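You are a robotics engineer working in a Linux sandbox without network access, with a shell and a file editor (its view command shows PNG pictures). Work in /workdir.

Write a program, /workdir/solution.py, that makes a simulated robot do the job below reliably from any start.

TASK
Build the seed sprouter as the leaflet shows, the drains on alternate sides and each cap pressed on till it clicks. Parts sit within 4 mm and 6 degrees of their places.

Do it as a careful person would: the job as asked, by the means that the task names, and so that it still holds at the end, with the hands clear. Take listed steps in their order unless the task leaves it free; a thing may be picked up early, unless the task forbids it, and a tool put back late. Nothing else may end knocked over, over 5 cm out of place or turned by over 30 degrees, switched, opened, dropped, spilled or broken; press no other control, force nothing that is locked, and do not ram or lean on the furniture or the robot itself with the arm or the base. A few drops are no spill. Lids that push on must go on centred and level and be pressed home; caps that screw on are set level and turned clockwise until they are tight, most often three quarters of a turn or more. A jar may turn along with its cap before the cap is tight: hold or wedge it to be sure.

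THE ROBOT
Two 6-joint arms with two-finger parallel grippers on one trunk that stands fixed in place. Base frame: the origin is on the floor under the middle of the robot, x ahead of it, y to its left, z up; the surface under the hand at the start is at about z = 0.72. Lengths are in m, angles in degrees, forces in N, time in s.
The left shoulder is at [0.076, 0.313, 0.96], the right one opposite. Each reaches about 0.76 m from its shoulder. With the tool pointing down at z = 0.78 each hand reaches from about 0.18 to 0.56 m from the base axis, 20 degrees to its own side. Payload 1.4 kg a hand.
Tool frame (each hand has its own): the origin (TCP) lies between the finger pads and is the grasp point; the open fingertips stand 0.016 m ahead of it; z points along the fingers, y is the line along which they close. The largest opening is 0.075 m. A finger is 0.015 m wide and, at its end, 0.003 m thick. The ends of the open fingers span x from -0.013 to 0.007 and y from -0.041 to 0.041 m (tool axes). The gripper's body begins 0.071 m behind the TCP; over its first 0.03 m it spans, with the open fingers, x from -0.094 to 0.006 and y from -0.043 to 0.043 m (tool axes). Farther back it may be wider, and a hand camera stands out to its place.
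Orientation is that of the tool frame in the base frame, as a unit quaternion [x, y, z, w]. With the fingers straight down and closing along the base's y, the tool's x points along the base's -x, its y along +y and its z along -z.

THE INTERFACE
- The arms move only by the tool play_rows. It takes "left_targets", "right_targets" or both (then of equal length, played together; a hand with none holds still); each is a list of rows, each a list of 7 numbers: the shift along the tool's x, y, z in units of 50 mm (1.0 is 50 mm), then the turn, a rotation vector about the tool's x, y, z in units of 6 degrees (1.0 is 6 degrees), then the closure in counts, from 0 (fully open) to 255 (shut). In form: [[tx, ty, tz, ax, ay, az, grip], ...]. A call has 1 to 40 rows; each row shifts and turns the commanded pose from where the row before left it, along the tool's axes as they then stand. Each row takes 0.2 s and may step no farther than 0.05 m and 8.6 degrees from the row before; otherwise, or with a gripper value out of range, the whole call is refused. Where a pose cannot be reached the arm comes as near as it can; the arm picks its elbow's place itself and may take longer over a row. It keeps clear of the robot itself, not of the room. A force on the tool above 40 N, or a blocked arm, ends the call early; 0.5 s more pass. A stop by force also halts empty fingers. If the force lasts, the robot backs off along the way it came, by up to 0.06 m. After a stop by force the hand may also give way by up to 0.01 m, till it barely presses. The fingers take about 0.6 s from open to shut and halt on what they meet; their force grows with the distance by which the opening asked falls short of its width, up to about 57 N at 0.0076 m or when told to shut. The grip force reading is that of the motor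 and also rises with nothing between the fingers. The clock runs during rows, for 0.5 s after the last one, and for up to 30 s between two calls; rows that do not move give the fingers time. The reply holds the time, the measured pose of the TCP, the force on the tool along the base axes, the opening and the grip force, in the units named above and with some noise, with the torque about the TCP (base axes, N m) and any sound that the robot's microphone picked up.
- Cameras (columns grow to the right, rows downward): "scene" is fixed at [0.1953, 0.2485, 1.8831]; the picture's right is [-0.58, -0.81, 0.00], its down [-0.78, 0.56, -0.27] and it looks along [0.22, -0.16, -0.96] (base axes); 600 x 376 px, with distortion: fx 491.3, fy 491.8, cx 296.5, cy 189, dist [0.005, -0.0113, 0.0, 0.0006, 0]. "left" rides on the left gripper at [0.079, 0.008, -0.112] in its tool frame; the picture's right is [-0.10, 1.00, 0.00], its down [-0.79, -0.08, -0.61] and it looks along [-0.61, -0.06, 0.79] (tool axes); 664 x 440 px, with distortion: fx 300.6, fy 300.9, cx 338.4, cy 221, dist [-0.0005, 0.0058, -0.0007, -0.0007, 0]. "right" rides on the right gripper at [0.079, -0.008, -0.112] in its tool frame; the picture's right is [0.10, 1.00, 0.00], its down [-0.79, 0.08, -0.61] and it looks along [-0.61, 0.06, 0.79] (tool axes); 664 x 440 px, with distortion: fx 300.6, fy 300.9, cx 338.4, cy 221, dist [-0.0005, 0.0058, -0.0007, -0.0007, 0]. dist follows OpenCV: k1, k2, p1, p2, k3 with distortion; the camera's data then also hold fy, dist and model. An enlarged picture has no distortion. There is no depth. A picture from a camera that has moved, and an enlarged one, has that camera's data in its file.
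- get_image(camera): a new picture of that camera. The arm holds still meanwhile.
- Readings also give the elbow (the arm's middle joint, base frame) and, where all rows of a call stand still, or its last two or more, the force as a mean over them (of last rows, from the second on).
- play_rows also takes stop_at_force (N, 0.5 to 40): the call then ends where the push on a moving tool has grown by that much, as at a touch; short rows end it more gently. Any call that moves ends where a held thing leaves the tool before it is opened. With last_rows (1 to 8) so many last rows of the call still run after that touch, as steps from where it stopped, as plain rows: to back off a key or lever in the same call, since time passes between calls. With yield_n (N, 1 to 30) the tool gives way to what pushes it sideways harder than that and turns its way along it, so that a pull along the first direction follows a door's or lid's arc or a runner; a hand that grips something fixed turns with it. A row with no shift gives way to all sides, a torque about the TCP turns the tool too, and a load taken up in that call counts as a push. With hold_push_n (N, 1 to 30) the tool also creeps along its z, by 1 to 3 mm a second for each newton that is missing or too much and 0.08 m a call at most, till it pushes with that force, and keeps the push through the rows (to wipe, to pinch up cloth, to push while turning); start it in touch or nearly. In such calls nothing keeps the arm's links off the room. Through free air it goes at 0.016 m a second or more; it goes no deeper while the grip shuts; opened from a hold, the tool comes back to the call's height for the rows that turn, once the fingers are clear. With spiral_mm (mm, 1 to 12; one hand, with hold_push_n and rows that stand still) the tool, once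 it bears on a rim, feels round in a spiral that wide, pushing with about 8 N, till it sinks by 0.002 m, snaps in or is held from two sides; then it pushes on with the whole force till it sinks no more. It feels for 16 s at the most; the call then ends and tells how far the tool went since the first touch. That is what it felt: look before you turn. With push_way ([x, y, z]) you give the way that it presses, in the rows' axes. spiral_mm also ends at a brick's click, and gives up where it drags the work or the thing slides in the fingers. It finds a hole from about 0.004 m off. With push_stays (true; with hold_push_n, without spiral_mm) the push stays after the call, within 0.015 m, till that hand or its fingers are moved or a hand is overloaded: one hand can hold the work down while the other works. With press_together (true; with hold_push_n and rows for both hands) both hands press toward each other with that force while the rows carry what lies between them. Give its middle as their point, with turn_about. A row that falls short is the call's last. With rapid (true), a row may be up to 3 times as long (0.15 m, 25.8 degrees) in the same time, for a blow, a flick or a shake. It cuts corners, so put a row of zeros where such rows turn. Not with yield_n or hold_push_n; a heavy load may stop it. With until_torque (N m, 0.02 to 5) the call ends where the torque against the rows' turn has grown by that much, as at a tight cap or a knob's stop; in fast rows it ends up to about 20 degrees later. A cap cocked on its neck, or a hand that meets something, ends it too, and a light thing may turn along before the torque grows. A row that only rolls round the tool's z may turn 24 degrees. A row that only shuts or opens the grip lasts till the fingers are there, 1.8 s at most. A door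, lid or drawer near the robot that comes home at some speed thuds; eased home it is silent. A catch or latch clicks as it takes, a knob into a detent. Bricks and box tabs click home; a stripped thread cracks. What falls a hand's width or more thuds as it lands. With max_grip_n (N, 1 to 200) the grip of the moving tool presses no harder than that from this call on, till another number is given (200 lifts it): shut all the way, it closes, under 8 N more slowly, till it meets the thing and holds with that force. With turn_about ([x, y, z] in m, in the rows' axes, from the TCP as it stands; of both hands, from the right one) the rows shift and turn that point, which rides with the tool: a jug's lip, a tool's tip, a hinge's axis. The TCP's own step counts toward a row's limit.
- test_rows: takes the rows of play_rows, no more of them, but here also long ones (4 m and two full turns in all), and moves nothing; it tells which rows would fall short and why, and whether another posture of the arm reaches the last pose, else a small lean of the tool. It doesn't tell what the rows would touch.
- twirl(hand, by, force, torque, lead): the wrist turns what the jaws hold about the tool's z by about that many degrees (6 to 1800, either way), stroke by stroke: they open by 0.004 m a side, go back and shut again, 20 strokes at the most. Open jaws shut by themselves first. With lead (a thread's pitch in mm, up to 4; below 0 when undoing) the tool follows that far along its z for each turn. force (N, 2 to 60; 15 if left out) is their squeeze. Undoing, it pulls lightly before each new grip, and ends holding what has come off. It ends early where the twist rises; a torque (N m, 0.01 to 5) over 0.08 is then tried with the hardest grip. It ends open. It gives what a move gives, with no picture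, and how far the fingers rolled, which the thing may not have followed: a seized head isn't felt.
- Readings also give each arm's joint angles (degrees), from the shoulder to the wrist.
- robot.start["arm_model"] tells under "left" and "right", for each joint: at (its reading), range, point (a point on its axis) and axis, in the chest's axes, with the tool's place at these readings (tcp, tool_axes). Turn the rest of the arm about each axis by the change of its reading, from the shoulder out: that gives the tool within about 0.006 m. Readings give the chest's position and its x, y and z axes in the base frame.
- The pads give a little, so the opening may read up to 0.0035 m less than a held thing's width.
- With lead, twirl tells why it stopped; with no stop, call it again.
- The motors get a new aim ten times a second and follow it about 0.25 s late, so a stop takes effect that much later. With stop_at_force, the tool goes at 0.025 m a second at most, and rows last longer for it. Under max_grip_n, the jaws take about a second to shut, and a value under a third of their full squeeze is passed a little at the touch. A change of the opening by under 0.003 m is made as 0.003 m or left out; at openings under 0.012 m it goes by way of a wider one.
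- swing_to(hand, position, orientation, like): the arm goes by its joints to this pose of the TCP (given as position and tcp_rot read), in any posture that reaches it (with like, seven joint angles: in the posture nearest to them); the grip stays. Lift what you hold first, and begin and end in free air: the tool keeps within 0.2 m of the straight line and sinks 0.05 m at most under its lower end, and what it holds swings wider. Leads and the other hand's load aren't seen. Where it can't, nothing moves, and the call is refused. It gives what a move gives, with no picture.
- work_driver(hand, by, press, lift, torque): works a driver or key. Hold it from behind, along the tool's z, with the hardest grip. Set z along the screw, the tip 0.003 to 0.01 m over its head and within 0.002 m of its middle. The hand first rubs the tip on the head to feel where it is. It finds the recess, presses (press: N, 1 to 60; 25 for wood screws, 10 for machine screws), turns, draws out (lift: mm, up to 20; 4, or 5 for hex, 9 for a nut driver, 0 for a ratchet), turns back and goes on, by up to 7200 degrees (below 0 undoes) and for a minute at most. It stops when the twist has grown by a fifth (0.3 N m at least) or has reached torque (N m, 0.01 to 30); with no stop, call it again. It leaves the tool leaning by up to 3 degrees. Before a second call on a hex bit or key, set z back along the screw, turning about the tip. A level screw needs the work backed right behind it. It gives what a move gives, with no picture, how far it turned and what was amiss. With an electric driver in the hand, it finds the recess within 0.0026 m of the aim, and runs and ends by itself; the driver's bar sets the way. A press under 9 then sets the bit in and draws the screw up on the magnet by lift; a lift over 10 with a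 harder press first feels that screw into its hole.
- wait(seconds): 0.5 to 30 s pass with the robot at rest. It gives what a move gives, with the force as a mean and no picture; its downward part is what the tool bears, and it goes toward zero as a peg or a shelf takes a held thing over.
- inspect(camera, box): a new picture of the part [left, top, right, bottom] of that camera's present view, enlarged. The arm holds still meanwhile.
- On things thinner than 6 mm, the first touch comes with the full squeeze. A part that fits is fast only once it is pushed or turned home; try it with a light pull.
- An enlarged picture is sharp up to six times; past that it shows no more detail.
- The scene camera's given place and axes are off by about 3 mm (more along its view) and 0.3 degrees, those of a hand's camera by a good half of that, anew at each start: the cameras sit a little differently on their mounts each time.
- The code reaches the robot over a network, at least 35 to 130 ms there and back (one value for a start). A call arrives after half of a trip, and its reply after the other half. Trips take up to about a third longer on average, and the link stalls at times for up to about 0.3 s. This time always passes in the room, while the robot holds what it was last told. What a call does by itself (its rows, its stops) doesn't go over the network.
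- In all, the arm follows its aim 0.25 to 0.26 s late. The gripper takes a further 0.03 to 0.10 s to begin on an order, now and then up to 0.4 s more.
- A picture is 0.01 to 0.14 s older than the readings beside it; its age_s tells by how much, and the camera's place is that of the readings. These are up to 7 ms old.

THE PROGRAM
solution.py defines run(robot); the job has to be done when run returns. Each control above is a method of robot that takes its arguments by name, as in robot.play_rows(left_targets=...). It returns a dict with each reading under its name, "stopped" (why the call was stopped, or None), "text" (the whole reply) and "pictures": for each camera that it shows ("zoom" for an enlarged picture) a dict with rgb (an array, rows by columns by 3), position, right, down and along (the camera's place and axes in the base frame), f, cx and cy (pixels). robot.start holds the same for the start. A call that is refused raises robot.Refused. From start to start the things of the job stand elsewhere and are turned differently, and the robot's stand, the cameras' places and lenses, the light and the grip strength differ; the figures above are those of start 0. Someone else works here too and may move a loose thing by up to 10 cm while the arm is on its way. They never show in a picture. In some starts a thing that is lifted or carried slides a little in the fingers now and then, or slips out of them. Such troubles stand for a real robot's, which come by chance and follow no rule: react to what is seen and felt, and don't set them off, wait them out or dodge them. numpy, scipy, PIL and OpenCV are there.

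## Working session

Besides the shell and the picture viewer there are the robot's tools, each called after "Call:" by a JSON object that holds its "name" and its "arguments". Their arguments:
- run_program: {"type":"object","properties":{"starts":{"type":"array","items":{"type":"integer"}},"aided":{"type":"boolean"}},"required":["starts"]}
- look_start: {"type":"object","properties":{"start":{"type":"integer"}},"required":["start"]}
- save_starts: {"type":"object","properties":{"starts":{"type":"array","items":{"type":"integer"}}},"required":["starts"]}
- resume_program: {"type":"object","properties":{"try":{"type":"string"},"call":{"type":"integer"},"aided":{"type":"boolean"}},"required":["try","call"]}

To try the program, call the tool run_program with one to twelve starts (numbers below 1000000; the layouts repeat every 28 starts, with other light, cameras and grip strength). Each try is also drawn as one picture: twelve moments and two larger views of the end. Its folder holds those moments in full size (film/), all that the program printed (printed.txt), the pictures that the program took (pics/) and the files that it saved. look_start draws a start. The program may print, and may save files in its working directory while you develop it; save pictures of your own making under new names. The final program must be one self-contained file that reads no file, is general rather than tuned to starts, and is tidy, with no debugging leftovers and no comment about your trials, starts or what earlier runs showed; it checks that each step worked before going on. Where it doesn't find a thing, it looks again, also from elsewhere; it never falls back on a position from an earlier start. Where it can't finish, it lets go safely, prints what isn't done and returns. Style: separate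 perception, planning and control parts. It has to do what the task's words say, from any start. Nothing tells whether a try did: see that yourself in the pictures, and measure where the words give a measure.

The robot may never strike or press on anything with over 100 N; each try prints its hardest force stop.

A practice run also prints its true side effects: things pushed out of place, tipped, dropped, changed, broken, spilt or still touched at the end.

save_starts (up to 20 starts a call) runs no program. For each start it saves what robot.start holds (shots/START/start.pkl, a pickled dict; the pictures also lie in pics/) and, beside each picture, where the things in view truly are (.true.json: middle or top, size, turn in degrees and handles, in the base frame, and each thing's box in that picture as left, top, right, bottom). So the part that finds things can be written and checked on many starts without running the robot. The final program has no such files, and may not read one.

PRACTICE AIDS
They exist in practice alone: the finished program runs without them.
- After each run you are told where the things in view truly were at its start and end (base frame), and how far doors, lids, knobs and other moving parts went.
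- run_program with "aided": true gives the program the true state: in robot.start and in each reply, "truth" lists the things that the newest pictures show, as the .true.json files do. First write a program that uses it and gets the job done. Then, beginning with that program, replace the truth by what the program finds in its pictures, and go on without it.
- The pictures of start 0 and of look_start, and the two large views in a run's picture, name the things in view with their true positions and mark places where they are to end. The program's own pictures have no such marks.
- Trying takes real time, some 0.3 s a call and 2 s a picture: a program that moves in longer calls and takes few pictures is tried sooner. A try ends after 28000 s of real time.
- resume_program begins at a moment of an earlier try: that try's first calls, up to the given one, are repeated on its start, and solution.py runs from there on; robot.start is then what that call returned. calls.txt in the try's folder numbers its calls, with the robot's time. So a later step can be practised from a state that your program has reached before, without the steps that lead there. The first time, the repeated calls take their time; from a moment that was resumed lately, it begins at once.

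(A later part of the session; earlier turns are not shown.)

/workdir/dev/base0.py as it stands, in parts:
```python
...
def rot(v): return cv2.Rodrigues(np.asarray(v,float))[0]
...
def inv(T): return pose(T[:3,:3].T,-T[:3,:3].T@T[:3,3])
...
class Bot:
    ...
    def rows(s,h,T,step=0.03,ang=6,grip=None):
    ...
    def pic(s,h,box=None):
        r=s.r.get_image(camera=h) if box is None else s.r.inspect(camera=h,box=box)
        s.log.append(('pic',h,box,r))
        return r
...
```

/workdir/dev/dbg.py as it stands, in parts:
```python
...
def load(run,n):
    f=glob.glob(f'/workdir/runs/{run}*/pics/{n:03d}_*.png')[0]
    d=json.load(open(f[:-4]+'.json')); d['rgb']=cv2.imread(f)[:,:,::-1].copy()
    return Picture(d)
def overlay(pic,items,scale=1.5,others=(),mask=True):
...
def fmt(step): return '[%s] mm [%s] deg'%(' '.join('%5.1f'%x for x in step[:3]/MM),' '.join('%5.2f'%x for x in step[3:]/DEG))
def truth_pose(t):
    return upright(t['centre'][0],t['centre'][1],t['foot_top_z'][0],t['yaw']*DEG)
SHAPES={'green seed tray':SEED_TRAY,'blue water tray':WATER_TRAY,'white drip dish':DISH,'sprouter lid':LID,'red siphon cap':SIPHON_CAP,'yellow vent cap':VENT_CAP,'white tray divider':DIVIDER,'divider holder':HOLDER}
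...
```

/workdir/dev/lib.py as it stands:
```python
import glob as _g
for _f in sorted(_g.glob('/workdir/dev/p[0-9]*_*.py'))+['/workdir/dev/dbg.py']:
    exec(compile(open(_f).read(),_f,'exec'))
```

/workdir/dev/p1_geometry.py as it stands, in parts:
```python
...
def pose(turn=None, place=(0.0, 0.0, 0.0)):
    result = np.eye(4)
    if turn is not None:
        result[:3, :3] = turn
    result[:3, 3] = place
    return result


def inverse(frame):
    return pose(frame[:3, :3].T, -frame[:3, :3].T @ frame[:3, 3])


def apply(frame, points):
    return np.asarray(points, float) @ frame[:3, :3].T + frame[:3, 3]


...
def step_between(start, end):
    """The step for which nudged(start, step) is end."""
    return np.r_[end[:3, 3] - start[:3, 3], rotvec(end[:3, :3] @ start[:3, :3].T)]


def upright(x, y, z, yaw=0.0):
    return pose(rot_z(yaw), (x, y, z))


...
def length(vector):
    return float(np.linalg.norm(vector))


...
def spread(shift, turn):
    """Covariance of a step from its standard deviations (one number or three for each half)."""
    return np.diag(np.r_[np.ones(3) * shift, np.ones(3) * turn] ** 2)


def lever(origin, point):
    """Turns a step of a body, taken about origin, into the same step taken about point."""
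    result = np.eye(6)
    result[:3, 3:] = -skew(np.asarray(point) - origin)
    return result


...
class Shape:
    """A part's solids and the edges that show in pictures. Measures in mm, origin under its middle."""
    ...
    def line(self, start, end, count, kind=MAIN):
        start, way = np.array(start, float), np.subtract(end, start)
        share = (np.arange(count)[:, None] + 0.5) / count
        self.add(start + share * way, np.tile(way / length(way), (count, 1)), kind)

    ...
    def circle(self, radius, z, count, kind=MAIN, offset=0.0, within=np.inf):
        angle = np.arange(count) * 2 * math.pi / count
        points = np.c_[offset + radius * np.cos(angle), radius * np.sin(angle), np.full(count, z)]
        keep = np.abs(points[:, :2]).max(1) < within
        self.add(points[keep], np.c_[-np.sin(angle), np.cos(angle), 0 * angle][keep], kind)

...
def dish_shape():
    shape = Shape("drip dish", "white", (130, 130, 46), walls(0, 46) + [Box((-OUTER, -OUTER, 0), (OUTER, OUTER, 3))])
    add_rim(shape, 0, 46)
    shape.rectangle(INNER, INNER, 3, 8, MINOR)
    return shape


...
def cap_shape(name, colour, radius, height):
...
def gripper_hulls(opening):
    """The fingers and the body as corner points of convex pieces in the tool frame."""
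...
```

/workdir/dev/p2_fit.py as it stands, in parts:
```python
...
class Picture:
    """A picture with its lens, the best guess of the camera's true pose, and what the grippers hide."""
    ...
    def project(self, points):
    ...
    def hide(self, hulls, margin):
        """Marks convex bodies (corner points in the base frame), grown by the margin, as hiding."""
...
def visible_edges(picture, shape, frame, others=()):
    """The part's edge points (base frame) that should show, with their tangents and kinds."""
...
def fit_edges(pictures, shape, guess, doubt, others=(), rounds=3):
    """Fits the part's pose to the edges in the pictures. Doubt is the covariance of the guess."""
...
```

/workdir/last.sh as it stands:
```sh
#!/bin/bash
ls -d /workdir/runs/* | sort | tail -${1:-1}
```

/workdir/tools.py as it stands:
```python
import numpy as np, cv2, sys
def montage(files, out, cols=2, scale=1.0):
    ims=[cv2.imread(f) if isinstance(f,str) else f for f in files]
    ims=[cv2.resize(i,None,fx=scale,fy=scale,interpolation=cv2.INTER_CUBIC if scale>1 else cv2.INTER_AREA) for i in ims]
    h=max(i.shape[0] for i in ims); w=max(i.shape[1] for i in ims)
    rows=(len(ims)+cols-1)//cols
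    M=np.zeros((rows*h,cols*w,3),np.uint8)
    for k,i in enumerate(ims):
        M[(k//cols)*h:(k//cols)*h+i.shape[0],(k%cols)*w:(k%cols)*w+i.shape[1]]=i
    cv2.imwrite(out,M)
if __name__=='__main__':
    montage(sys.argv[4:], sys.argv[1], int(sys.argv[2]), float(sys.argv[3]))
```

```bash
cd /workdir/dev && cat > a1.py <<'EOF'
from lib import *
def read(r,h): return pose(Rotation.from_quat(r[h+'_tcp_rot']).as_matrix(),r[h+'_position'])
out={}
ims=[]
for s in (0,1,3,6):
    start,log=pickle.load(open(f'/workdir/runs/008_start{s}/log.pkl','rb'))
    last=start; rows=[]; prevq={h:start[h+'_joint angles'] for h in HANDS}
    t0=time.time()
    for e in log:
        if e[0]=='play':
            prevq[e[1]]=last[e[1]+'_joint angles']; last=e[4]; continue
        h=e[1]; r=e[3]; pic=Picture(r['pictures'][h]); T=read(last,h)
        pic.hide([apply(T,c) for c in gripper_hulls(last[h+'_opening'])],3*MM)
        things=[(SHAPES[t['name']],truth_pose(t)) for t in r['truth'] if t['name'] in SHAPES]
        res=[];items=[]
        for sh,X in things:
            if sh not in TRAYS+(DISH,): continue
            if len(visible_edges(pic,sh,X)[0])<120 or length(X[:3,3]-pic.eye)>0.5: continue
            Lv=lever(T[:3,3],X[:3,3]); D=Lv@spread(5*MM,3*DEG)@Lv.T
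            f=fit_edges([pic],sh,X,D)
            items.append((sh,f.frame))
            if f.main>0.55 and f.seen>90:
                C=X@inverse(f.frame)
                res.append((sh.name,X,f.frame,f.information,f.main,f.rings,step_between(T,C@T)))
        rows.append((h,np.array(last[h+'_joint angles']),np.array(prevq[h]),T,pic.read_pose,res))
        if s==1 and len(rows) in (1,4,16,19): ims.append(overlay(pic,items,1.25))
        if s==1: print(h[0],np.round(last[h+'_joint angles']).astype(int).tolist(),len(items),' | '.join('%s %.2f %.2f %s'%(x[0][:4],x[4],x[5],fmt(x[6])) for x in res[:2]))
    out[s]=(start['arm_model'],rows); print(time.time()-t0)
pickle.dump(out,open('/workdir/tmp/a1.pkl','wb'))
montage(ims,'/workdir/tmp/a.png',2)
EOF
python3 a1.py
```

```text
2.0557823181152344
l [11, 27, 0, 90, 38, 89, 1] 0 
l [-9, 13, 0, 95, 65, 90, -21] 2 seed 0.74 0.71 [ -0.8   1.0   6.2] mm [-0.01 -1.88  1.85] deg | seed 0.68 0.69 [  0.2   1.4   2.7] mm [-0.78 -1.61  1.38] deg
l [25, 27, 0, 83, 55, 89, 4] 2 wate 0.70 0.58 [ -7.3   1.8  10.4] mm [-0.59 -1.73  1.84] deg | drip 0.82 0.00 [ -2.8  -1.7   2.4] mm [-1.40 -1.39  1.26] deg
l [35, -2, 0, 105, 62, 94, 15] 4 seed 0.62 0.74 [ -3.8   0.8   6.9] mm [-2.78 -0.69  0.41] deg | wate 0.72 0.31 [ -0.8   1.6   6.2] mm [-1.74 -1.06  0.72] deg
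l [-23, 24, 0, 80, 63, 93, 19] 1 
l [15, -20, 0, 125, 48, 97, 4] 3 seed 0.63 0.68 [ -1.1  -0.9   5.1] mm [-1.85 -1.29  0.56] deg | seed 0.63 0.66 [ -4.0   0.1   8.6] mm [-2.27 -0.88  0.09] deg
l [47, 20, 0, 89, 64, 92, 8] 2 wate 0.73 0.39 [ -0.4   0.6   7.9] mm [-1.00  0.07  0.95] deg | drip 0.76 0.00 [ -2.8  -4.2   1.0] mm [-1.20 -0.54  1.55] deg
l [7, -8, 0, 108, 58, 94, 7] 3 seed 0.61 0.74 [ -6.0   0.8   7.8] mm [-2.07 -1.93  0.56] deg | drip 0.77 0.00 [ -2.1  -0.4   4.2] mm [-1.39 -1.99  1.35] deg
l [39, 16, 0, 88, 48, 94, 15] 1 wate 0.65 0.58 [ -1.1  -0.9   8.9] mm [-1.18 -0.53 -0.00] deg
l [44, -28, 0, 125, 51, 94, -31] 1 drip 0.77 0.00 [ -3.5   1.3   7.7] mm [-2.42 -0.12  1.02] deg
l [30, -26, 0, 128, 52, 88, -12] 2 seed 0.60 0.61 [ -0.2  -0.1   7.1] mm [-1.88 -0.18  0.70] deg | drip 0.74 0.00 [  1.0  -1.3   5.3] mm [-1.47 -0.38  0.56] deg
l [29, 0, 0, 106, 41, 87, 30] 0 
l [-18, 14, 0, 93, 66, 91, 9] 2 seed 0.69 0.72 [ -9.9   5.8   1.2] mm [-1.41 -4.13  1.38] deg | seed 0.67 0.78 [ -3.2   4.1   8.6] mm [-1.87 -2.87  1.69] deg
l [-9, 32, 0, 64, 70, 89, -32] 2 
r [9, -11, 0, 110, 67, 91, 3] 1 wate 0.71 0.63 [  2.3   1.8   3.0] mm [-1.23  2.19 -1.71] deg
r [19, 3, 0, 111, 61, 90, -18] 1 wate 0.72 0.67 [  2.8   0.7   1.4] mm [-1.89  2.13 -1.82] deg
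r [44, 12, 0, 103, 43, 90, 4] 2 seed 0.76 0.65 [  3.1  -6.2   1.1] mm [-2.28  1.98 -1.39] deg | drip 0.82 0.00 [  2.0  -2.1  -2.3] mm [-2.18  1.42 -1.00] deg
r [6, 15, 0, 83, 64, 92, 12] 0 
r [1, 8, 0, 109, 58, 90, -11] 1 wate 0.70 0.70 [  2.0   1.9   1.3] mm [-1.40  2.07 -1.47] deg
r [12, -8, 0, 122, 51, 89, 15] 1 wate 0.72 0.64 [  2.8  -0.5  -0.1] mm [-1.20  2.33 -1.63] deg
r [21, 28, 0, 68, 66, 91, 3] 1 drip 0.84 0.00 [  2.2  -2.5  -1.2] mm [-1.12  1.58 -1.61] deg
r [48, 0, 0, 117, 52, 90, -18] 2 wate 0.78 0.70 [  3.5   0.0  -2.3] mm [-2.55  1.84 -1.25] deg | drip 0.83 0.00 [  1.2  -1.3   0.3] mm [-3.00  1.14 -0.96] deg
r [0, 14, 0, 88, 50, 84, -11] 0 
r [19, 16, 0, 107, 45, 93, -15] 2 wate 0.73 0.67 [ -5.0   1.4  -0.0] mm [-2.11 -0.59 -1.38] deg | drip 0.79 0.00 [  1.1  -1.0  -0.3] mm [-1.31  1.41 -1.24] deg
r [25, 20, 0, 95, 43, 94, 10] 1 drip 0.83 0.00 [ -2.7  -4.0   2.7] mm [-1.78  0.97 -1.46] deg
r [6, -3, 0, 123, 36, 89, -40] 1 wate 0.68 0.69 [  2.0   1.6  -1.9] mm [-1.12  1.91 -1.52] deg
r [40, -1, 0, 122, 36, 84, -16] 3 seed 0.82 0.19 [  1.1  -5.4  -1.4] mm [-1.83 -0.12 -0.39] deg | wate 0.78 0.83 [  2.8  -4.0  -1.9] mm [-1.26  2.14 -1.36] deg
r [20, 22, 0, 83, 61, 87, -22] 2 wate 0.83 0.71 [  0.1   2.9  -1.4] mm [-2.13  1.18 -1.67] deg | drip 0.82 0.00 [  1.0   1.9  -4.0] mm [-1.32  1.43 -1.24] deg
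2.107917547225952
2.1328976154327393
2.3142096996307373
```

View /workdir/tmp/a.png

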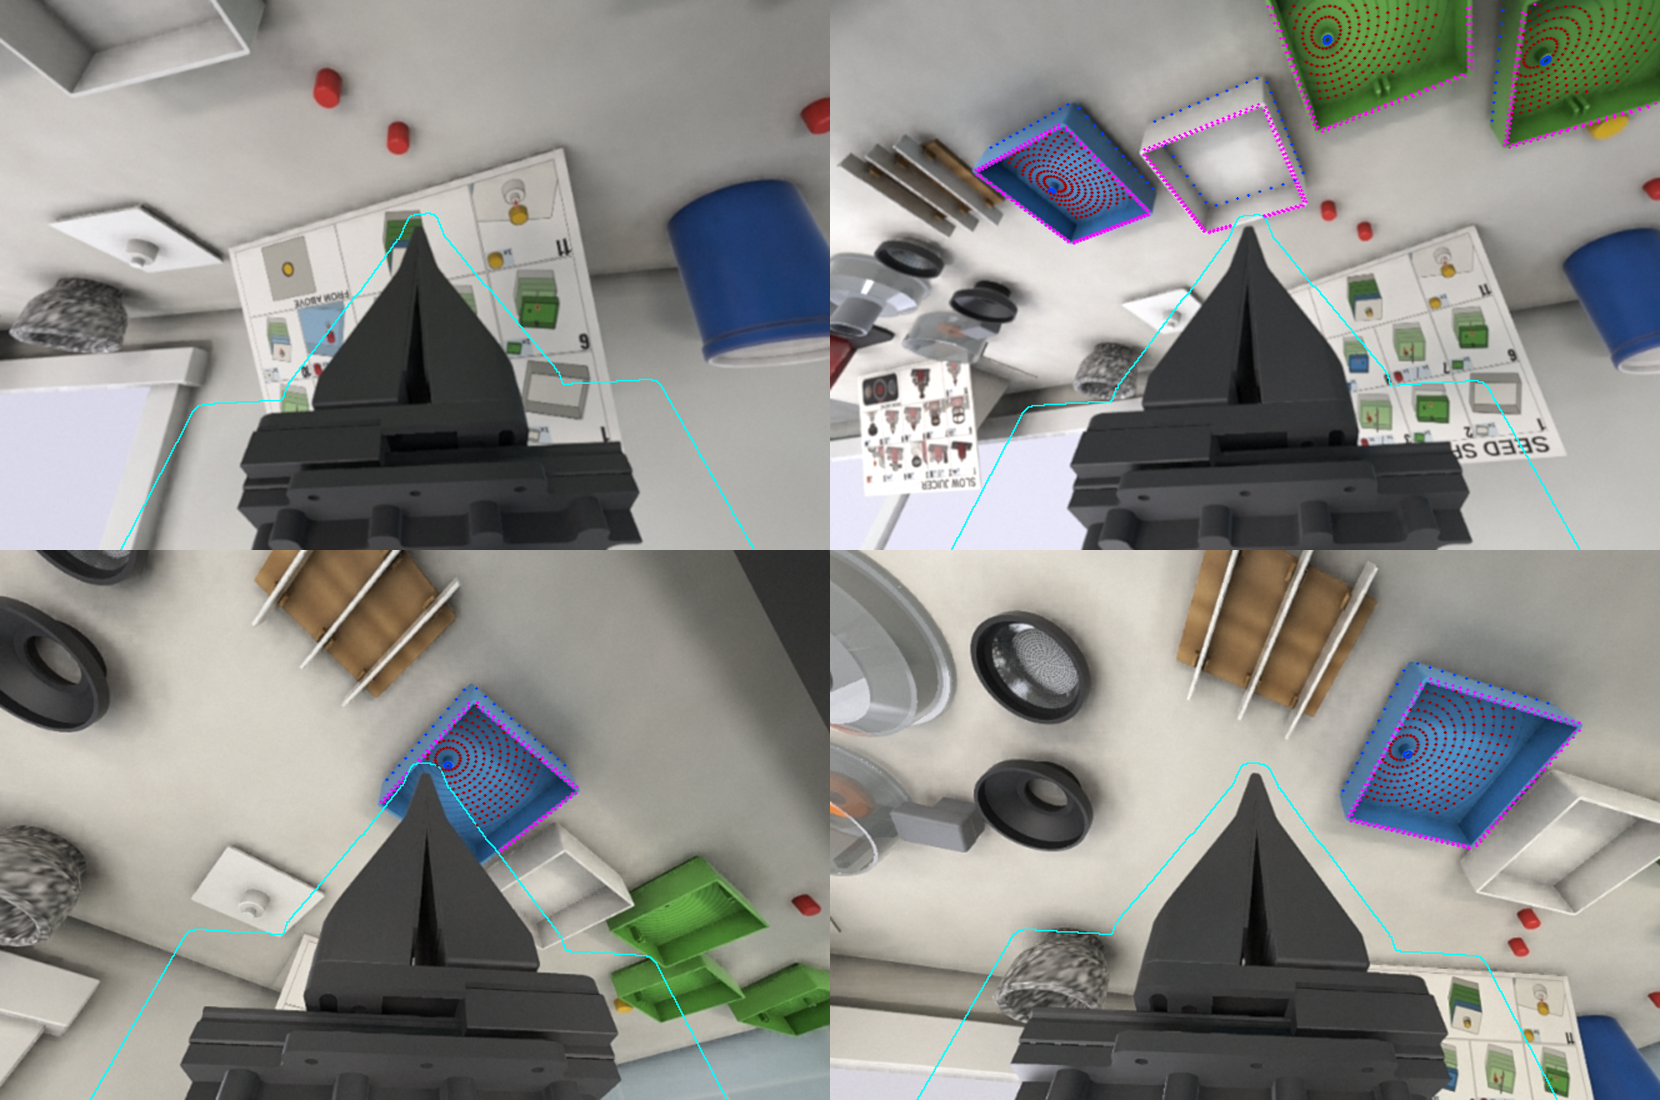

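```bash
cd /workdir/dev && cat > a2.py <<'EOF'
from lib import *
from scipy.optimize import least_squares
D=pickle.load(open('/workdir/tmp/a1.pkl','rb'))
J6=[0,1,3,4,5,6]
def fk(m,q):
    T=np.eye(4); ax=[]
    for j in J6:
        a=np.array(m['axis'][j]); p=np.array(m['point'][j])+[0,0,0.96]
        ax.append((T[:3,:3]@a,apply(T,p)))
        R=rot(a/length(a)*(q[j]-m['at'][j])*DEG); T=T@pose(R,p-R@p)
    return T@pose(np.array(m['tool_axes']).T,np.array(m['tcp'])+[0,0,0.96]),ax
for s,(model,rows) in D.items():
  for h in HANDS:
    obs=[]
    for (hh,q,pq,T,C,res) in rows:
        if hh!=h: continue
        F,ax=fk(model[h],q)
        Jq=np.array([np.r_[np.cross(a,T[:3,3]-p),a] for a,p in ax]).T
        for r in res:
            if r[0]!='drip dish' and r[5]<0.5: continue
            obs.append((Jq,T,r,q,pq,ax,step_between(T,F)))
    if s==0 and h=='left': print('fk-read',fmt(np.abs([o[6] for o in obs]).max(0)))
    for mode in ('none','tcp','joints','joints+tcp','joints+tcp+lash'):
        A=[];y=[]
        for Jq,T,r,q,pq,ax,_ in obs:
            Lv=lever(T[:3,3],r[1][:3,3]); cov=np.linalg.inv(r[3]+1e-3*np.eye(6))+spread(0.7*MM,0.3*DEG)
            W=np.linalg.cholesky(np.linalg.inv(cov)).T
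            RT=np.kron(np.eye(2),T[:3,:3])
            cols=np.hstack([Jq*DEG*3*('joints' in mode),RT@np.diag([.008]*3+[3*DEG]*3)*('tcp' in mode),Jq*np.sign(q-pq)[J6]*DEG*0.3*('lash' in mode)])
            A.append(W@Lv@cols); y.append(W@step_between(r[2],r[1]))
        A=np.vstack(A);y=np.concatenate(y)
        x=np.linalg.solve(A.T@A+np.eye(18),A.T@y); rr=y-A@x
        for it in range(5):
            w=np.repeat(1/(1+(rr.reshape(-1,6)**2).sum(1)/20),6)
            x=np.linalg.solve(A.T@(A*w[:,None])+np.eye(18),A.T@(w*y)); rr=y-A@x
        if mode!='none': print(s,h[0],len(obs),'%-16s'%mode,'%.2f'%np.median(np.sqrt((rr.reshape(-1,6)**2).mean(1))),np.round(x[:6]*3,1) if 'j' in mode else '',np.round(x[6:12]*[8,8,8,3,3,3],1) if 'tcp' in mode else '',np.round(x[12:]*0.3,2) if 'lash' in mode else '')
EOF
python3 a2.py
```

```text
fk-read [  0.3   0.4   0.4] mm [ 0.14  0.14  0.10] deg
0 l 19 tcp              2.89  [ 0.4 -0.3 -0.4 -0.   2.9 -1.1] 
0 l 19 joints           2.68 [-0.5  1.8 -2.2  2.9 -0.3  0.8]  
0 l 19 joints+tcp       1.94 [-0.8  1.1  1.3  0.4 -0.9  0.1] [-10.5  -1.7 -10.7  -0.6   0.3  -0.3] 
0 l 19 joints+tcp+lash  1.70 [-0.3  0.6  1.   1.2 -0.7  0.1] [-11.3   0.7  -6.4  -0.6   0.1  -0.8] [-0.01  0.08  0.05  0.08 -0.26 -0.16]
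0 r 4 tcp              1.77  [ 4.2 -8.7  3.5  2.5  3.9  0.5] 
0 r 4 joints           1.89 [-0.2  2.  -1.9  3.4  2.2  0.6]  
0 r 4 joints+tcp       0.72 [ 0.4 -1.5  2.7  1.6  1.6  0.3] [-15.7  -3.8   4.2   1.1   1.4   0.5] 
0 r 4 joints+tcp+lash  0.71 [ 0.8 -1.   0.6  2.9  2.   0.4] [-10.   -4.9   8.3   0.8   1.7   0.7] [-0.21 -0.01 -0.01 -0.18  0.02 -0.07]
1 l 18 tcp              2.06  [ 0.5 -0.1 -3.7  1.1 -1.8 -1.6] 
1 l 18 joints           1.82 [-0.5 -0.6 -0.3 -0.2 -1.1  0.9]  
1 l 18 joints+tcp       1.29 [-0.3  1.2 -1.  -1.  -1.   0.5] [ 8.1  1.3 -6.5  0.1 -0.8 -0.7] 
1 l 18 joints+tcp+lash  1.18 [-0.9  0.7 -0.3 -1.6 -1.5  0.4] [ 7.  -0.1 -7.1 -0.2 -0.5 -0.2] [ 0.11  0.07 -0.02  0.03  0.09 -0.09]
1 r 17 tcp              2.03  [ 0.2 -1.7  3.2  0.3  2.1  1.4] 
1 r 17 joints           1.55 [-0.3  1.8 -1.3  1.4  0.6  1.3]  
1 r 17 joints+tcp       1.26 [-0.4  0.7  1.2 -0.7  0.1  0.4] [-6.6 -1.3 -4.5  0.2  1.1  0.6] 
1 r 17 joints+tcp+lash  1.16 [-0.7 -0.1  1.5 -0.6 -0.1  0.4] [-7.5  0.  -1.5  0.3  1.5  0.2] [-0.07 -0.08 -0.16 -0.06 -0.04 -0.12]
3 l 21 tcp              2.48  [ 0.2 -2.1 -3.2  0.5 -1.6  0.3] 
3 l 21 joints           2.52 [ 0.1 -0.6  0.1 -0.7 -0.6 -0.3]  
3 l 21 joints+tcp       1.88 [-0.5  0.7 -0.8 -1.2 -1.4  0.1] [ 7.6 -0.8 -4.4 -0.7 -0.2  0.9] 
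3 l 21 joints+tcp+lash  1.68 [-1.2  0.1 -0.6 -1.2 -2.1 -0.4] [ 7.9 -3.2 -2.1 -1.1  0.2  1.1] [ 0.22  0.02 -0.07  0.    0.15 -0.16]
3 r 15 tcp              2.00  [ 3.3 -5.9 -0.8  1.3  2.9 -2.6] 
3 r 15 joints           1.96 [-0.   1.3 -2.1  3.4  1.3 -2.6]  
3 r 15 joints+tcp       1.44 [-0.4  1.3  0.1  0.3  0.5 -1. ] [-1.5 -1.3 -9.8  0.7  1.4 -2. ] 
3 r 15 joints+tcp+lash  1.16 [-0.4  1.7 -1.8  1.9  0.6 -1.3] [ 1.5  0.4 -4.5  0.6  1.2 -1.8] [-0.14 -0.1  -0.1  -0.2  -0.02 -0.21]
6 l 16 tcp              3.73  [-1.2 -2.7 -6.3  0.8 -5.7 -0.2] 
6 l 16 joints           4.47 [ 1.2 -2.3  0.6 -2.2  0.4  0.9]  
6 l 16 joints+tcp       3.32 [ 2.6  1.2 -1.9 -0.8  0.9  1.2] [ 9.7  8.5 -6.2  0.6 -3.8 -1.2] 
6 l 16 joints+tcp+lash  2.33 [-0.   0.2 -3.1  0.6 -0.9  0.7] [10.7 -0.7  3.5 -0.5 -3.1  0.8] [ 0.6   0.31  0.14 -0.1  -0.11 -0.27]
6 r 20 tcp              2.03  [-2.3  3.  -5.5  2.2 -0.9  3.9] 
6 r 20 joints           1.84 [ 0.9 -1.1  0.2 -0.4  2.2  4.5]  
6 r 20 joints+tcp       1.45 [ 1.   0.4 -0.3 -1.1  2.4  2.3] [ 3.3  3.  -7.  -0.1 -0.4  2.3] 
6 r 20 joints+tcp+lash  1.26 [ 1.  -0.1 -0.5 -0.4  2.8  2. ] [ 2.   3.3 -3.7 -0.3 -0.6  2.8] [ 0.19  0.01 -0.06 -0.09  0.04 -0.02]
```

```bash
cd /workdir/dev && cat > a3.py <<'EOF'
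from lib import *
def go(run,ns,sh,X,err=None):
    pics=[load(run,n) for n in ns]
    tcp=apply(pics[0].pose,[0,0,0.137])
    Lv=lever(tcp,X[:3,3]); D=Lv@spread(5*MM,3*DEG)@Lv.T
    if err is not None:
        E=pose(None,tcp)@pose(rot(pics[0].pose[:3,:3]@np.array(err)*DEG))@pose(None,-tcp); X=E@X
    f=fit_edges(pics[:1],sh,X,D); f=fit_edges(pics,sh,f.frame,spread(1*MM,1*DEG))
    print(sh.name,fmt(step_between(X,f.frame)),round(f.main,2),round(f.minor,2),round(f.rings,2))
    return pics,f.frame
if __name__=='__main__':
    ims=[]
    pics,T=go('006',[7],SEED_TRAY,upright(0.468,0.275,0.72,-12*DEG))
    ribs=Shape('r','g',(1,1,1),[])
    for x in (-6,-2,2,6):
        ribs.line((x,54.5,9),(x,54.5,27),10); ribs.line((x,54.5,27),(x,62.5,27),6)
    ribs.circle(5,9,30,MAIN,34); ribs.circle(5,19.5,30,MAIN,34)
    for n in (5,6): ims.append(overlay(load('006',n),[(SEED_TRAY,T),(ribs,T)],1.3))
    pics,T=go('007',[16],LID,upright(0.588,-0.196,0.72,-88*DEG),[4,-2,0])
    ims.append(overlay(pics[0],[(LID,T)],1.3)); ims.append(overlay(load('007',17),[(LID,T)],1.3))
    for n in (8,11):
        pics,T=go('007',[n],HOLDER,upright(0.41,-0.301,0.72,-109*DEG),[4,-2,0])
        ims.append(overlay(pics[0],[(HOLDER,T)]+[(DIVIDER,T@s) for s in HOLDER_SLOTS],1.3))
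    montage(ims,'/workdir/tmp/a.png',2)
EOF
python3 a3.py
```

```text
seed tray [  3.5   1.6   0.6] mm [ 0.38 -2.13 -0.70] deg 0.73 0.49 0.83
lid [  7.0  11.9  -1.5] mm [ 2.60 -0.97  2.25] deg 0.33 0.15 0.0
divider holder [  4.9   0.5  -0.2] mm [ 2.84 -1.03  3.19] deg 0.68 0.0 0.0
divider holder [  6.9   6.7   5.3] mm [ 2.58 -0.70  2.35] deg 0.55 0.24 0.0
```

View /workdir/tmp/a.png

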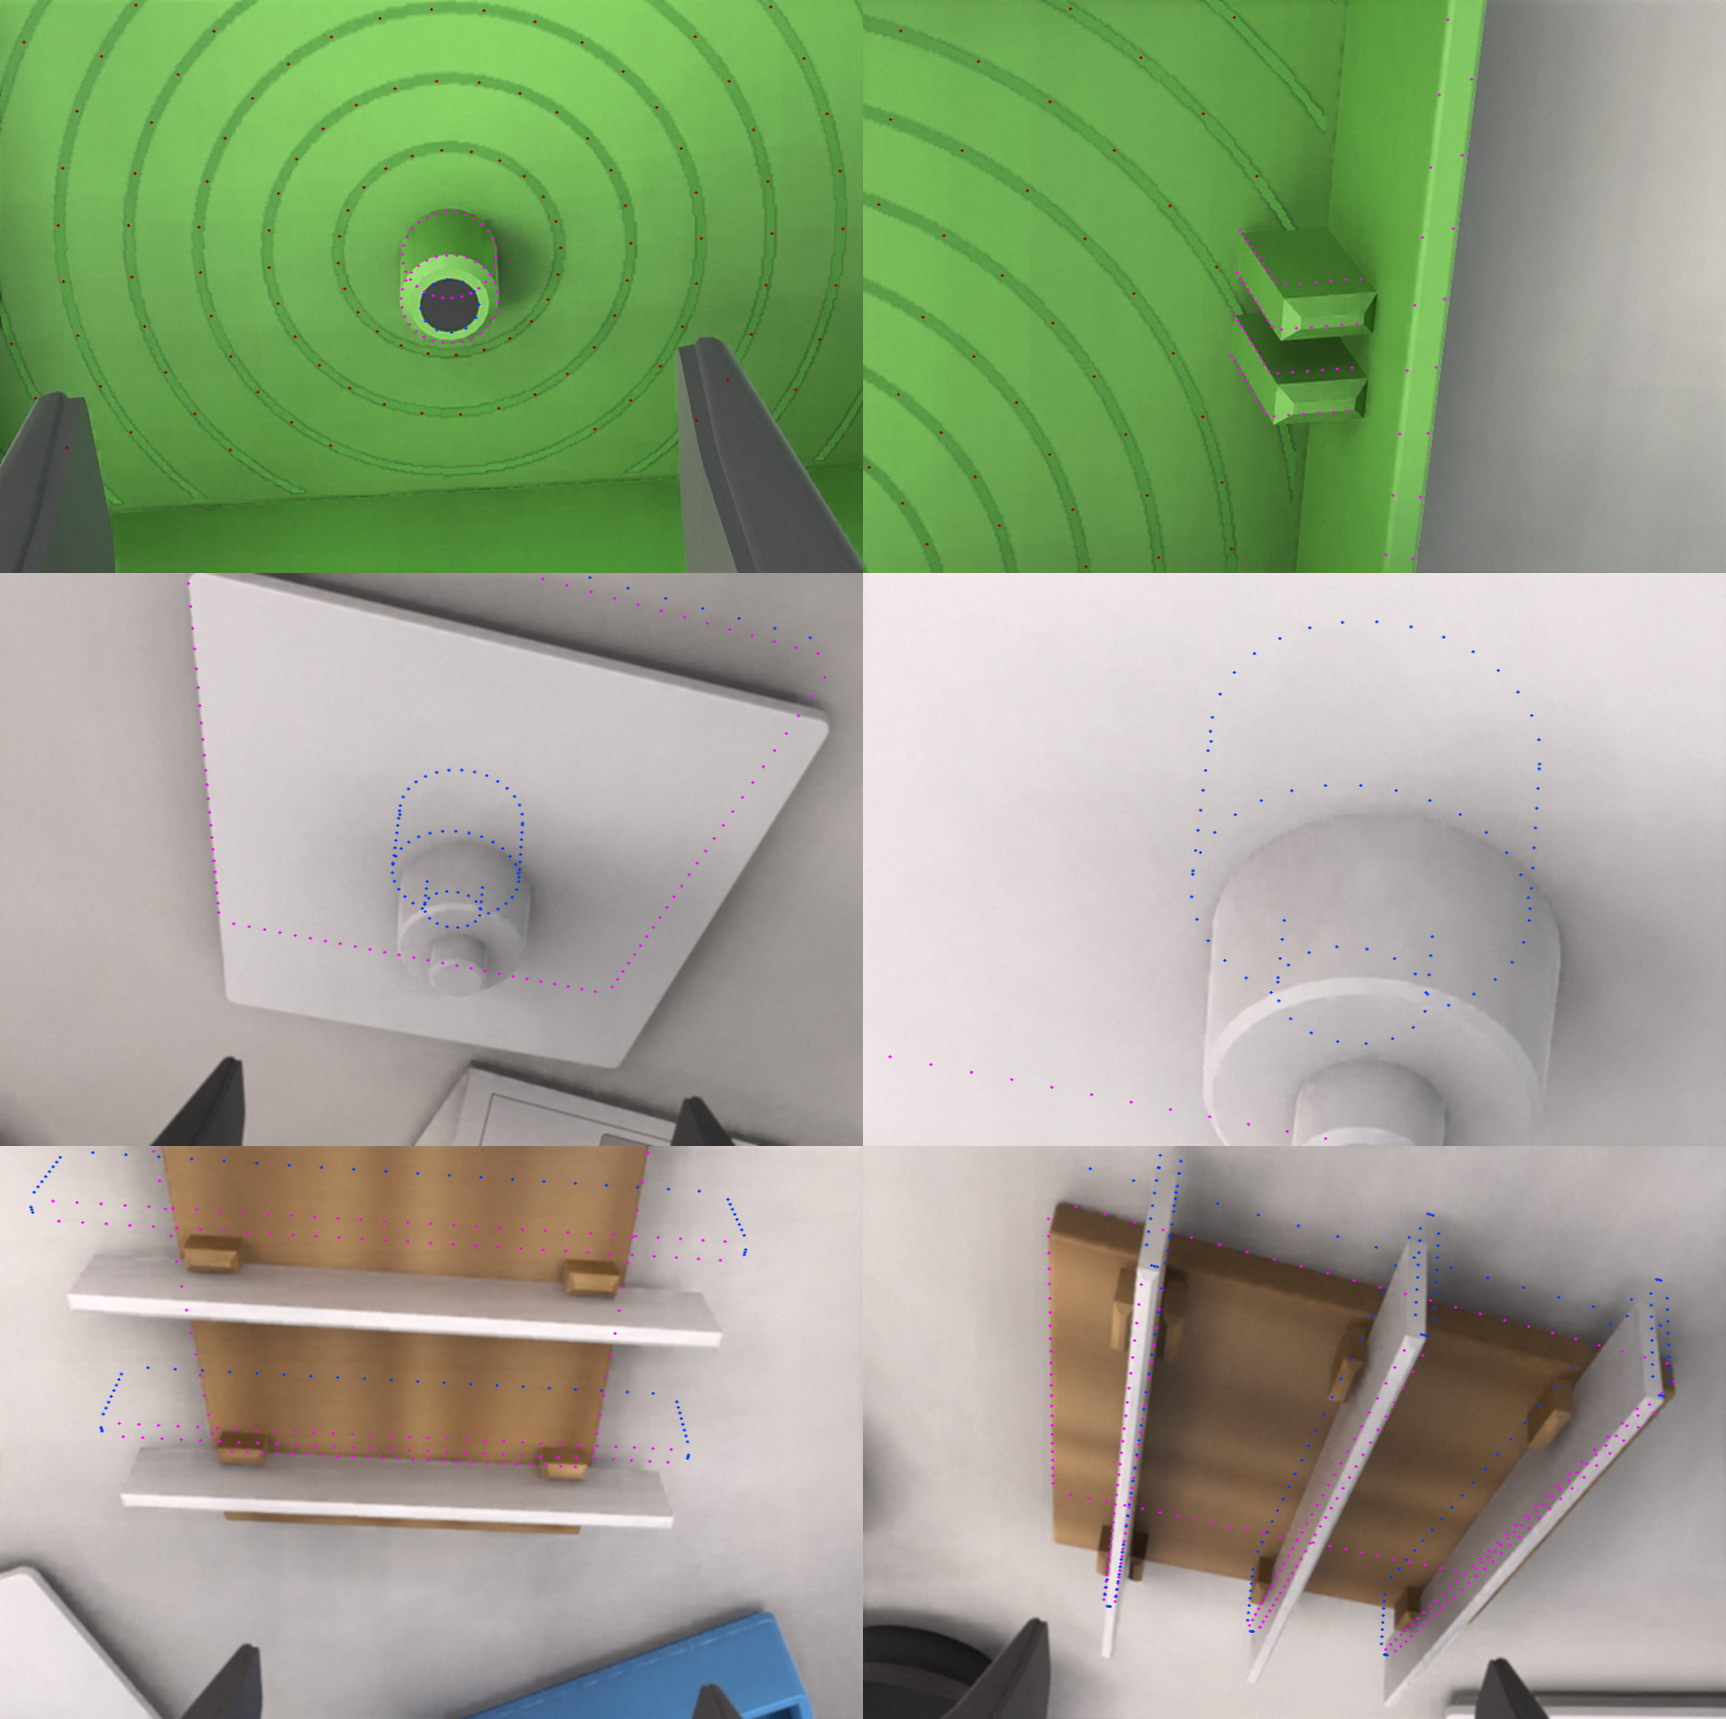

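```bash
cd /workdir/dev && cat > a4.py <<'EOF'
from a3 import *
ims=[]
pics,T=go('007',[16],LID,upright(0.588,-0.196,0.72,-88*DEG),[-4.5,1.5,1.5])
ims.append(overlay(pics[0],[(LID,T)],1.2)); ims.append(overlay(load('007',17),[(LID,T)],1.2))
for n in (8,11):
    pics,T=go('007',[n],HOLDER,upright(0.41,-0.301,0.72,-109*DEG),[-4.5,1.5,1.5])
    ims.append(overlay(pics[0],[(HOLDER,T)]+[(DIVIDER,T@s) for s in HOLDER_SLOTS],1.2))
for n,sh,X in ((49,VENT_CAP,upright(0.563,0.238,0.72)),(75,SIPHON_CAP,upright(0.49,0.438,0.72))):
    pics,T=go('007',[n],sh,X,[-2,0,0])
    ims.append(overlay(pics[0],[(sh,T)],1.2))
montage(ims,'/workdir/tmp/a.png',2)
EOF
python3 a4.py
```

```text
lid [ -1.3   3.1   9.4] mm [-0.77  0.02  0.73] deg 0.97 0.48 0.0
divider holder [  8.9  -5.7   4.1] mm [-2.42 -4.71  0.31] deg 0.84 0.0 0.0
divider holder [ -0.8   0.9   7.0] mm [-0.65  0.52  0.11] deg 0.84 0.37 0.0
vent cap [ -1.3   0.5   4.3] mm [ 0.55 -0.71 -0.21] deg 0.9 0.0 0.0
siphon cap [  1.2   4.2   1.2] mm [ 0.68 -2.47 -0.16] deg 0.76 0.0 0.0
```

View /workdir/tmp/a.png

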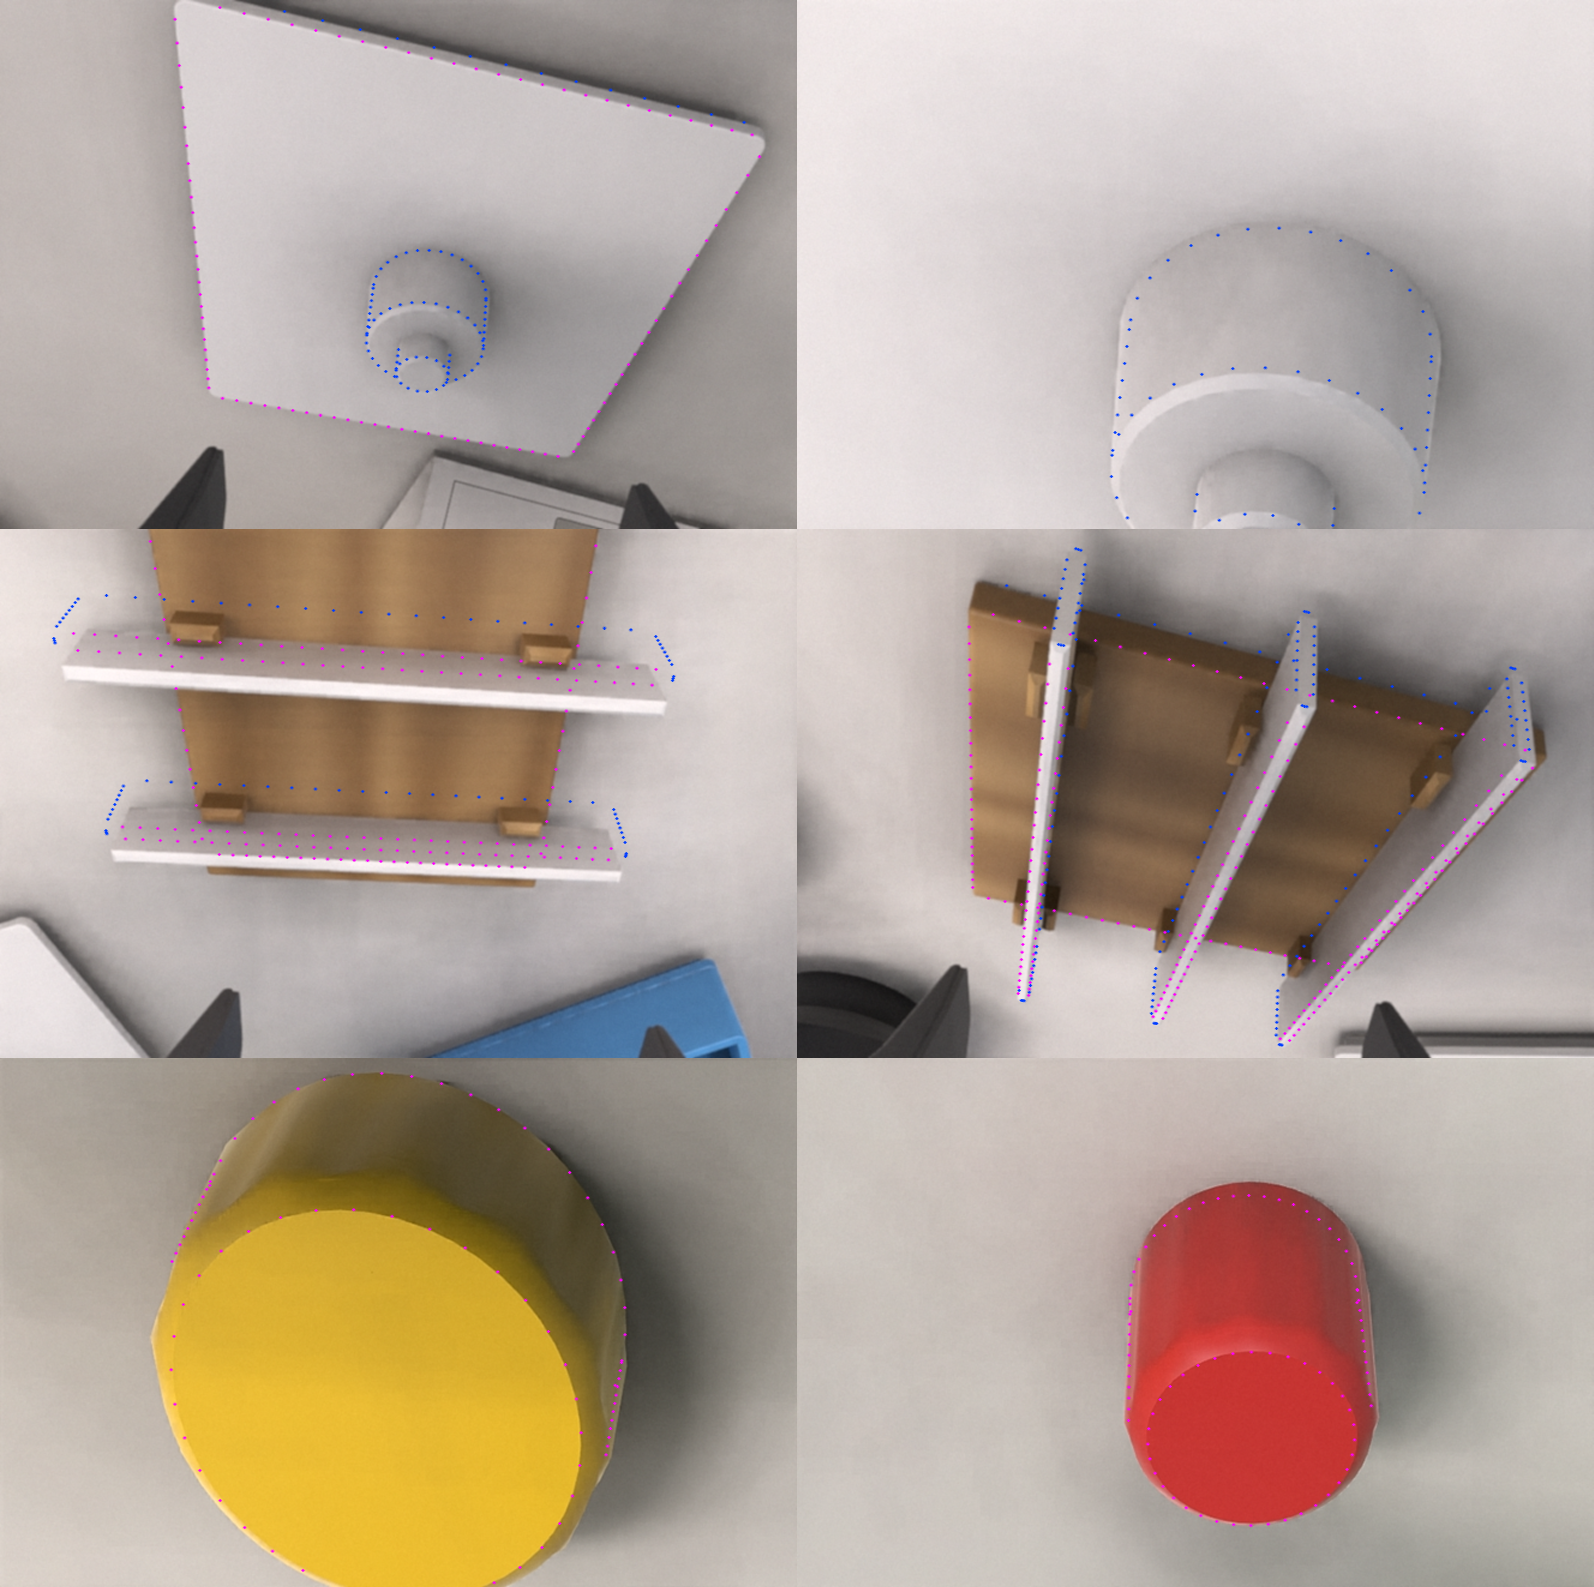

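```bash
cd /workdir
cd dev; cat > a5.py <<'EOF'
from a3 import *
for n0,n,name,R,H,X in ((74,75,'red',9.5,20,upright(0.49,0.438,0.72)),(78,79,'red',9.5,20,upright(0.49,0.438,0.72)),(48,49,'yellow',14,16,upright(0.563,0.238,0.72))):
    p0=load('007',n0)
    best=None
    for Xt in (upright(0.468,0.275,0.72,-12*DEG),upright(0.606,0.548,0.72,59*DEG)):
        tcp=apply(p0.pose,[0,0,0.137]); Lv=lever(tcp,Xt[:3,3])
        f=fit_edges([p0],SEED_TRAY,Xt,Lv@spread(4*MM,2*DEG)@Lv.T)
        print('  tray',f.seen,round(f.main,2),round(f.rings,2),fmt(step_between(Xt,f.frame)))
        if best is None or f.main*f.seen>best[0].main*best[0].seen: best=(f,Xt)
    C=best[1]@inverse(best[0].frame)
    p=load('007',n); p.pose=C@p.pose
    for ch in (1.5,1.75,2.0,2.25,2.5):
        sh=cap_shape(name,name,R,H); sh.points[48:,:2]*=(R-ch)/(R-1.5); sh.solids[0].top=(H-ch)*MM; sh.solids[1].radius=(R-ch)*MM
        f=fit_edges([p],sh,X,spread(4*MM,0.7*DEG))
        print(name,ch,round(f.main,2),fmt(step_between(X,f.frame)))
EOF
python3 a5.py
```

```text
  tray 60 0.88 0.85 [ -0.8   1.8  -2.5] mm [ 0.14 -0.83 -1.25] deg
  tray 176 0.48 0.08 [  6.0   4.4   9.4] mm [ 1.52 -2.00 -1.44] deg
red 1.5 0.92 [ -3.3  -3.2   2.2] mm [ 0.01  0.23 -0.00] deg
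red 1.75 0.77 [ -3.5  -3.3   2.6] mm [ 0.55  0.06 -0.00] deg
red 2.0 0.67 [ -1.8  -2.9  -0.4] mm [ 0.43 -0.05 -0.00] deg
red 2.25 0.65 [ -1.9  -2.9  -0.2] mm [ 0.62 -0.38 -0.00] deg
red 2.5 0.57 [ -2.9  -3.2   1.6] mm [ 0.26  0.17 -0.00] deg
  tray 46 0.9 0.88 [ -1.7   0.2  -2.1] mm [-0.31 -1.06 -1.09] deg
  tray 176 0.48 0.18 [  0.5  -0.4  10.9] mm [ 1.44 -1.34  0.22] deg
red 1.5 0.91 [ -1.8   1.0  -2.1] mm [-0.22 -0.10  0.00] deg
red 1.75 0.87 [ -2.4   0.9  -1.4] mm [-0.17 -0.71  0.00] deg
red 2.0 0.74 [ -2.7   0.8  -0.9] mm [ 0.18 -0.03  0.00] deg
red 2.25 0.69 [ -2.9   0.7  -0.6] mm [ 0.45  0.11  0.00] deg
red 2.5 0.71 [ -3.6   0.6   0.3] mm [ 0.25  0.10  0.00] deg
  tray 43 0.77 0.0 [ -0.0   1.7   4.9] mm [ 0.25  0.39 -0.72] deg
  tray 0 0.0 0.0 [  0.0   0.0   0.0] mm [ 0.00  0.00  0.00] deg
yellow 1.5 0.82 [  1.3  -0.3  -1.4] mm [-0.11 -0.48 -0.00] deg
yellow 1.75 0.75 [  0.9  -0.0  -0.3] mm [-0.27 -0.23  0.00] deg
yellow 2.0 0.71 [  0.2   0.6   1.4] mm [ 0.25 -0.21  0.00] deg
yellow 2.25 0.72 [ -0.0   0.7   2.0] mm [ 0.03  0.07 -0.00] deg
yellow 2.5 0.69 [ -0.1   0.7   2.4] mm [-0.15  0.14 -0.00] deg
```

```bash
cd /workdir/dev
cat > a6.py <<'EOF'
from lib import *
ims=[]
for s in (11,9,1,4):
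    d=pickle.load(open(f'/workdir/shots/{s}/start.pkl','rb')); p=Picture(d['pictures']['scene'])
    im=cv2.resize(p.rgb[:,:,::-1],None,fx=1.4,fy=1.4)
    def box(lo,hi,col,T=np.eye(4)):
        c=np.array(list(itertools.product(*zip(lo,hi)))); u=(p.project(apply(T,c))*1.4).astype(int)
        for i in range(8):
            for j in range(i):
                if bin(i^j).count('1')==1: cv2.line(im,tuple(u[i].tolist()),tuple(u[j].tolist()),col,1,cv2.LINE_AA)
    box((-0.12,-0.43,0.83),(0.15,0.43,0.893),(0,0,255))
    for h in HANDS:
        T=pose(Rotation.from_quat(d[h+'_tcp_rot']).as_matrix(),d[h+'_position'])
        for lo,hi in (((-94,-48,-101),(8,48,-66)),((-76,-32,-200),(-12,32,-101)),((-12,-14,-142),(104,14,-108))): box(np.array(lo)*MM,np.array(hi)*MM,(0,255,255),T)
    dy={11:0.05,9:-0.05,1:0.05,4:-0.05}[s]
    box((0.17,dy-0.6,0.72),(0.95,dy+0.66,0.72),(255,0,0))
    ims.append(im)
montage(ims,'/workdir/tmp/a.png',2)
EOF
python3 a6.py
```

```text
(no output)
```

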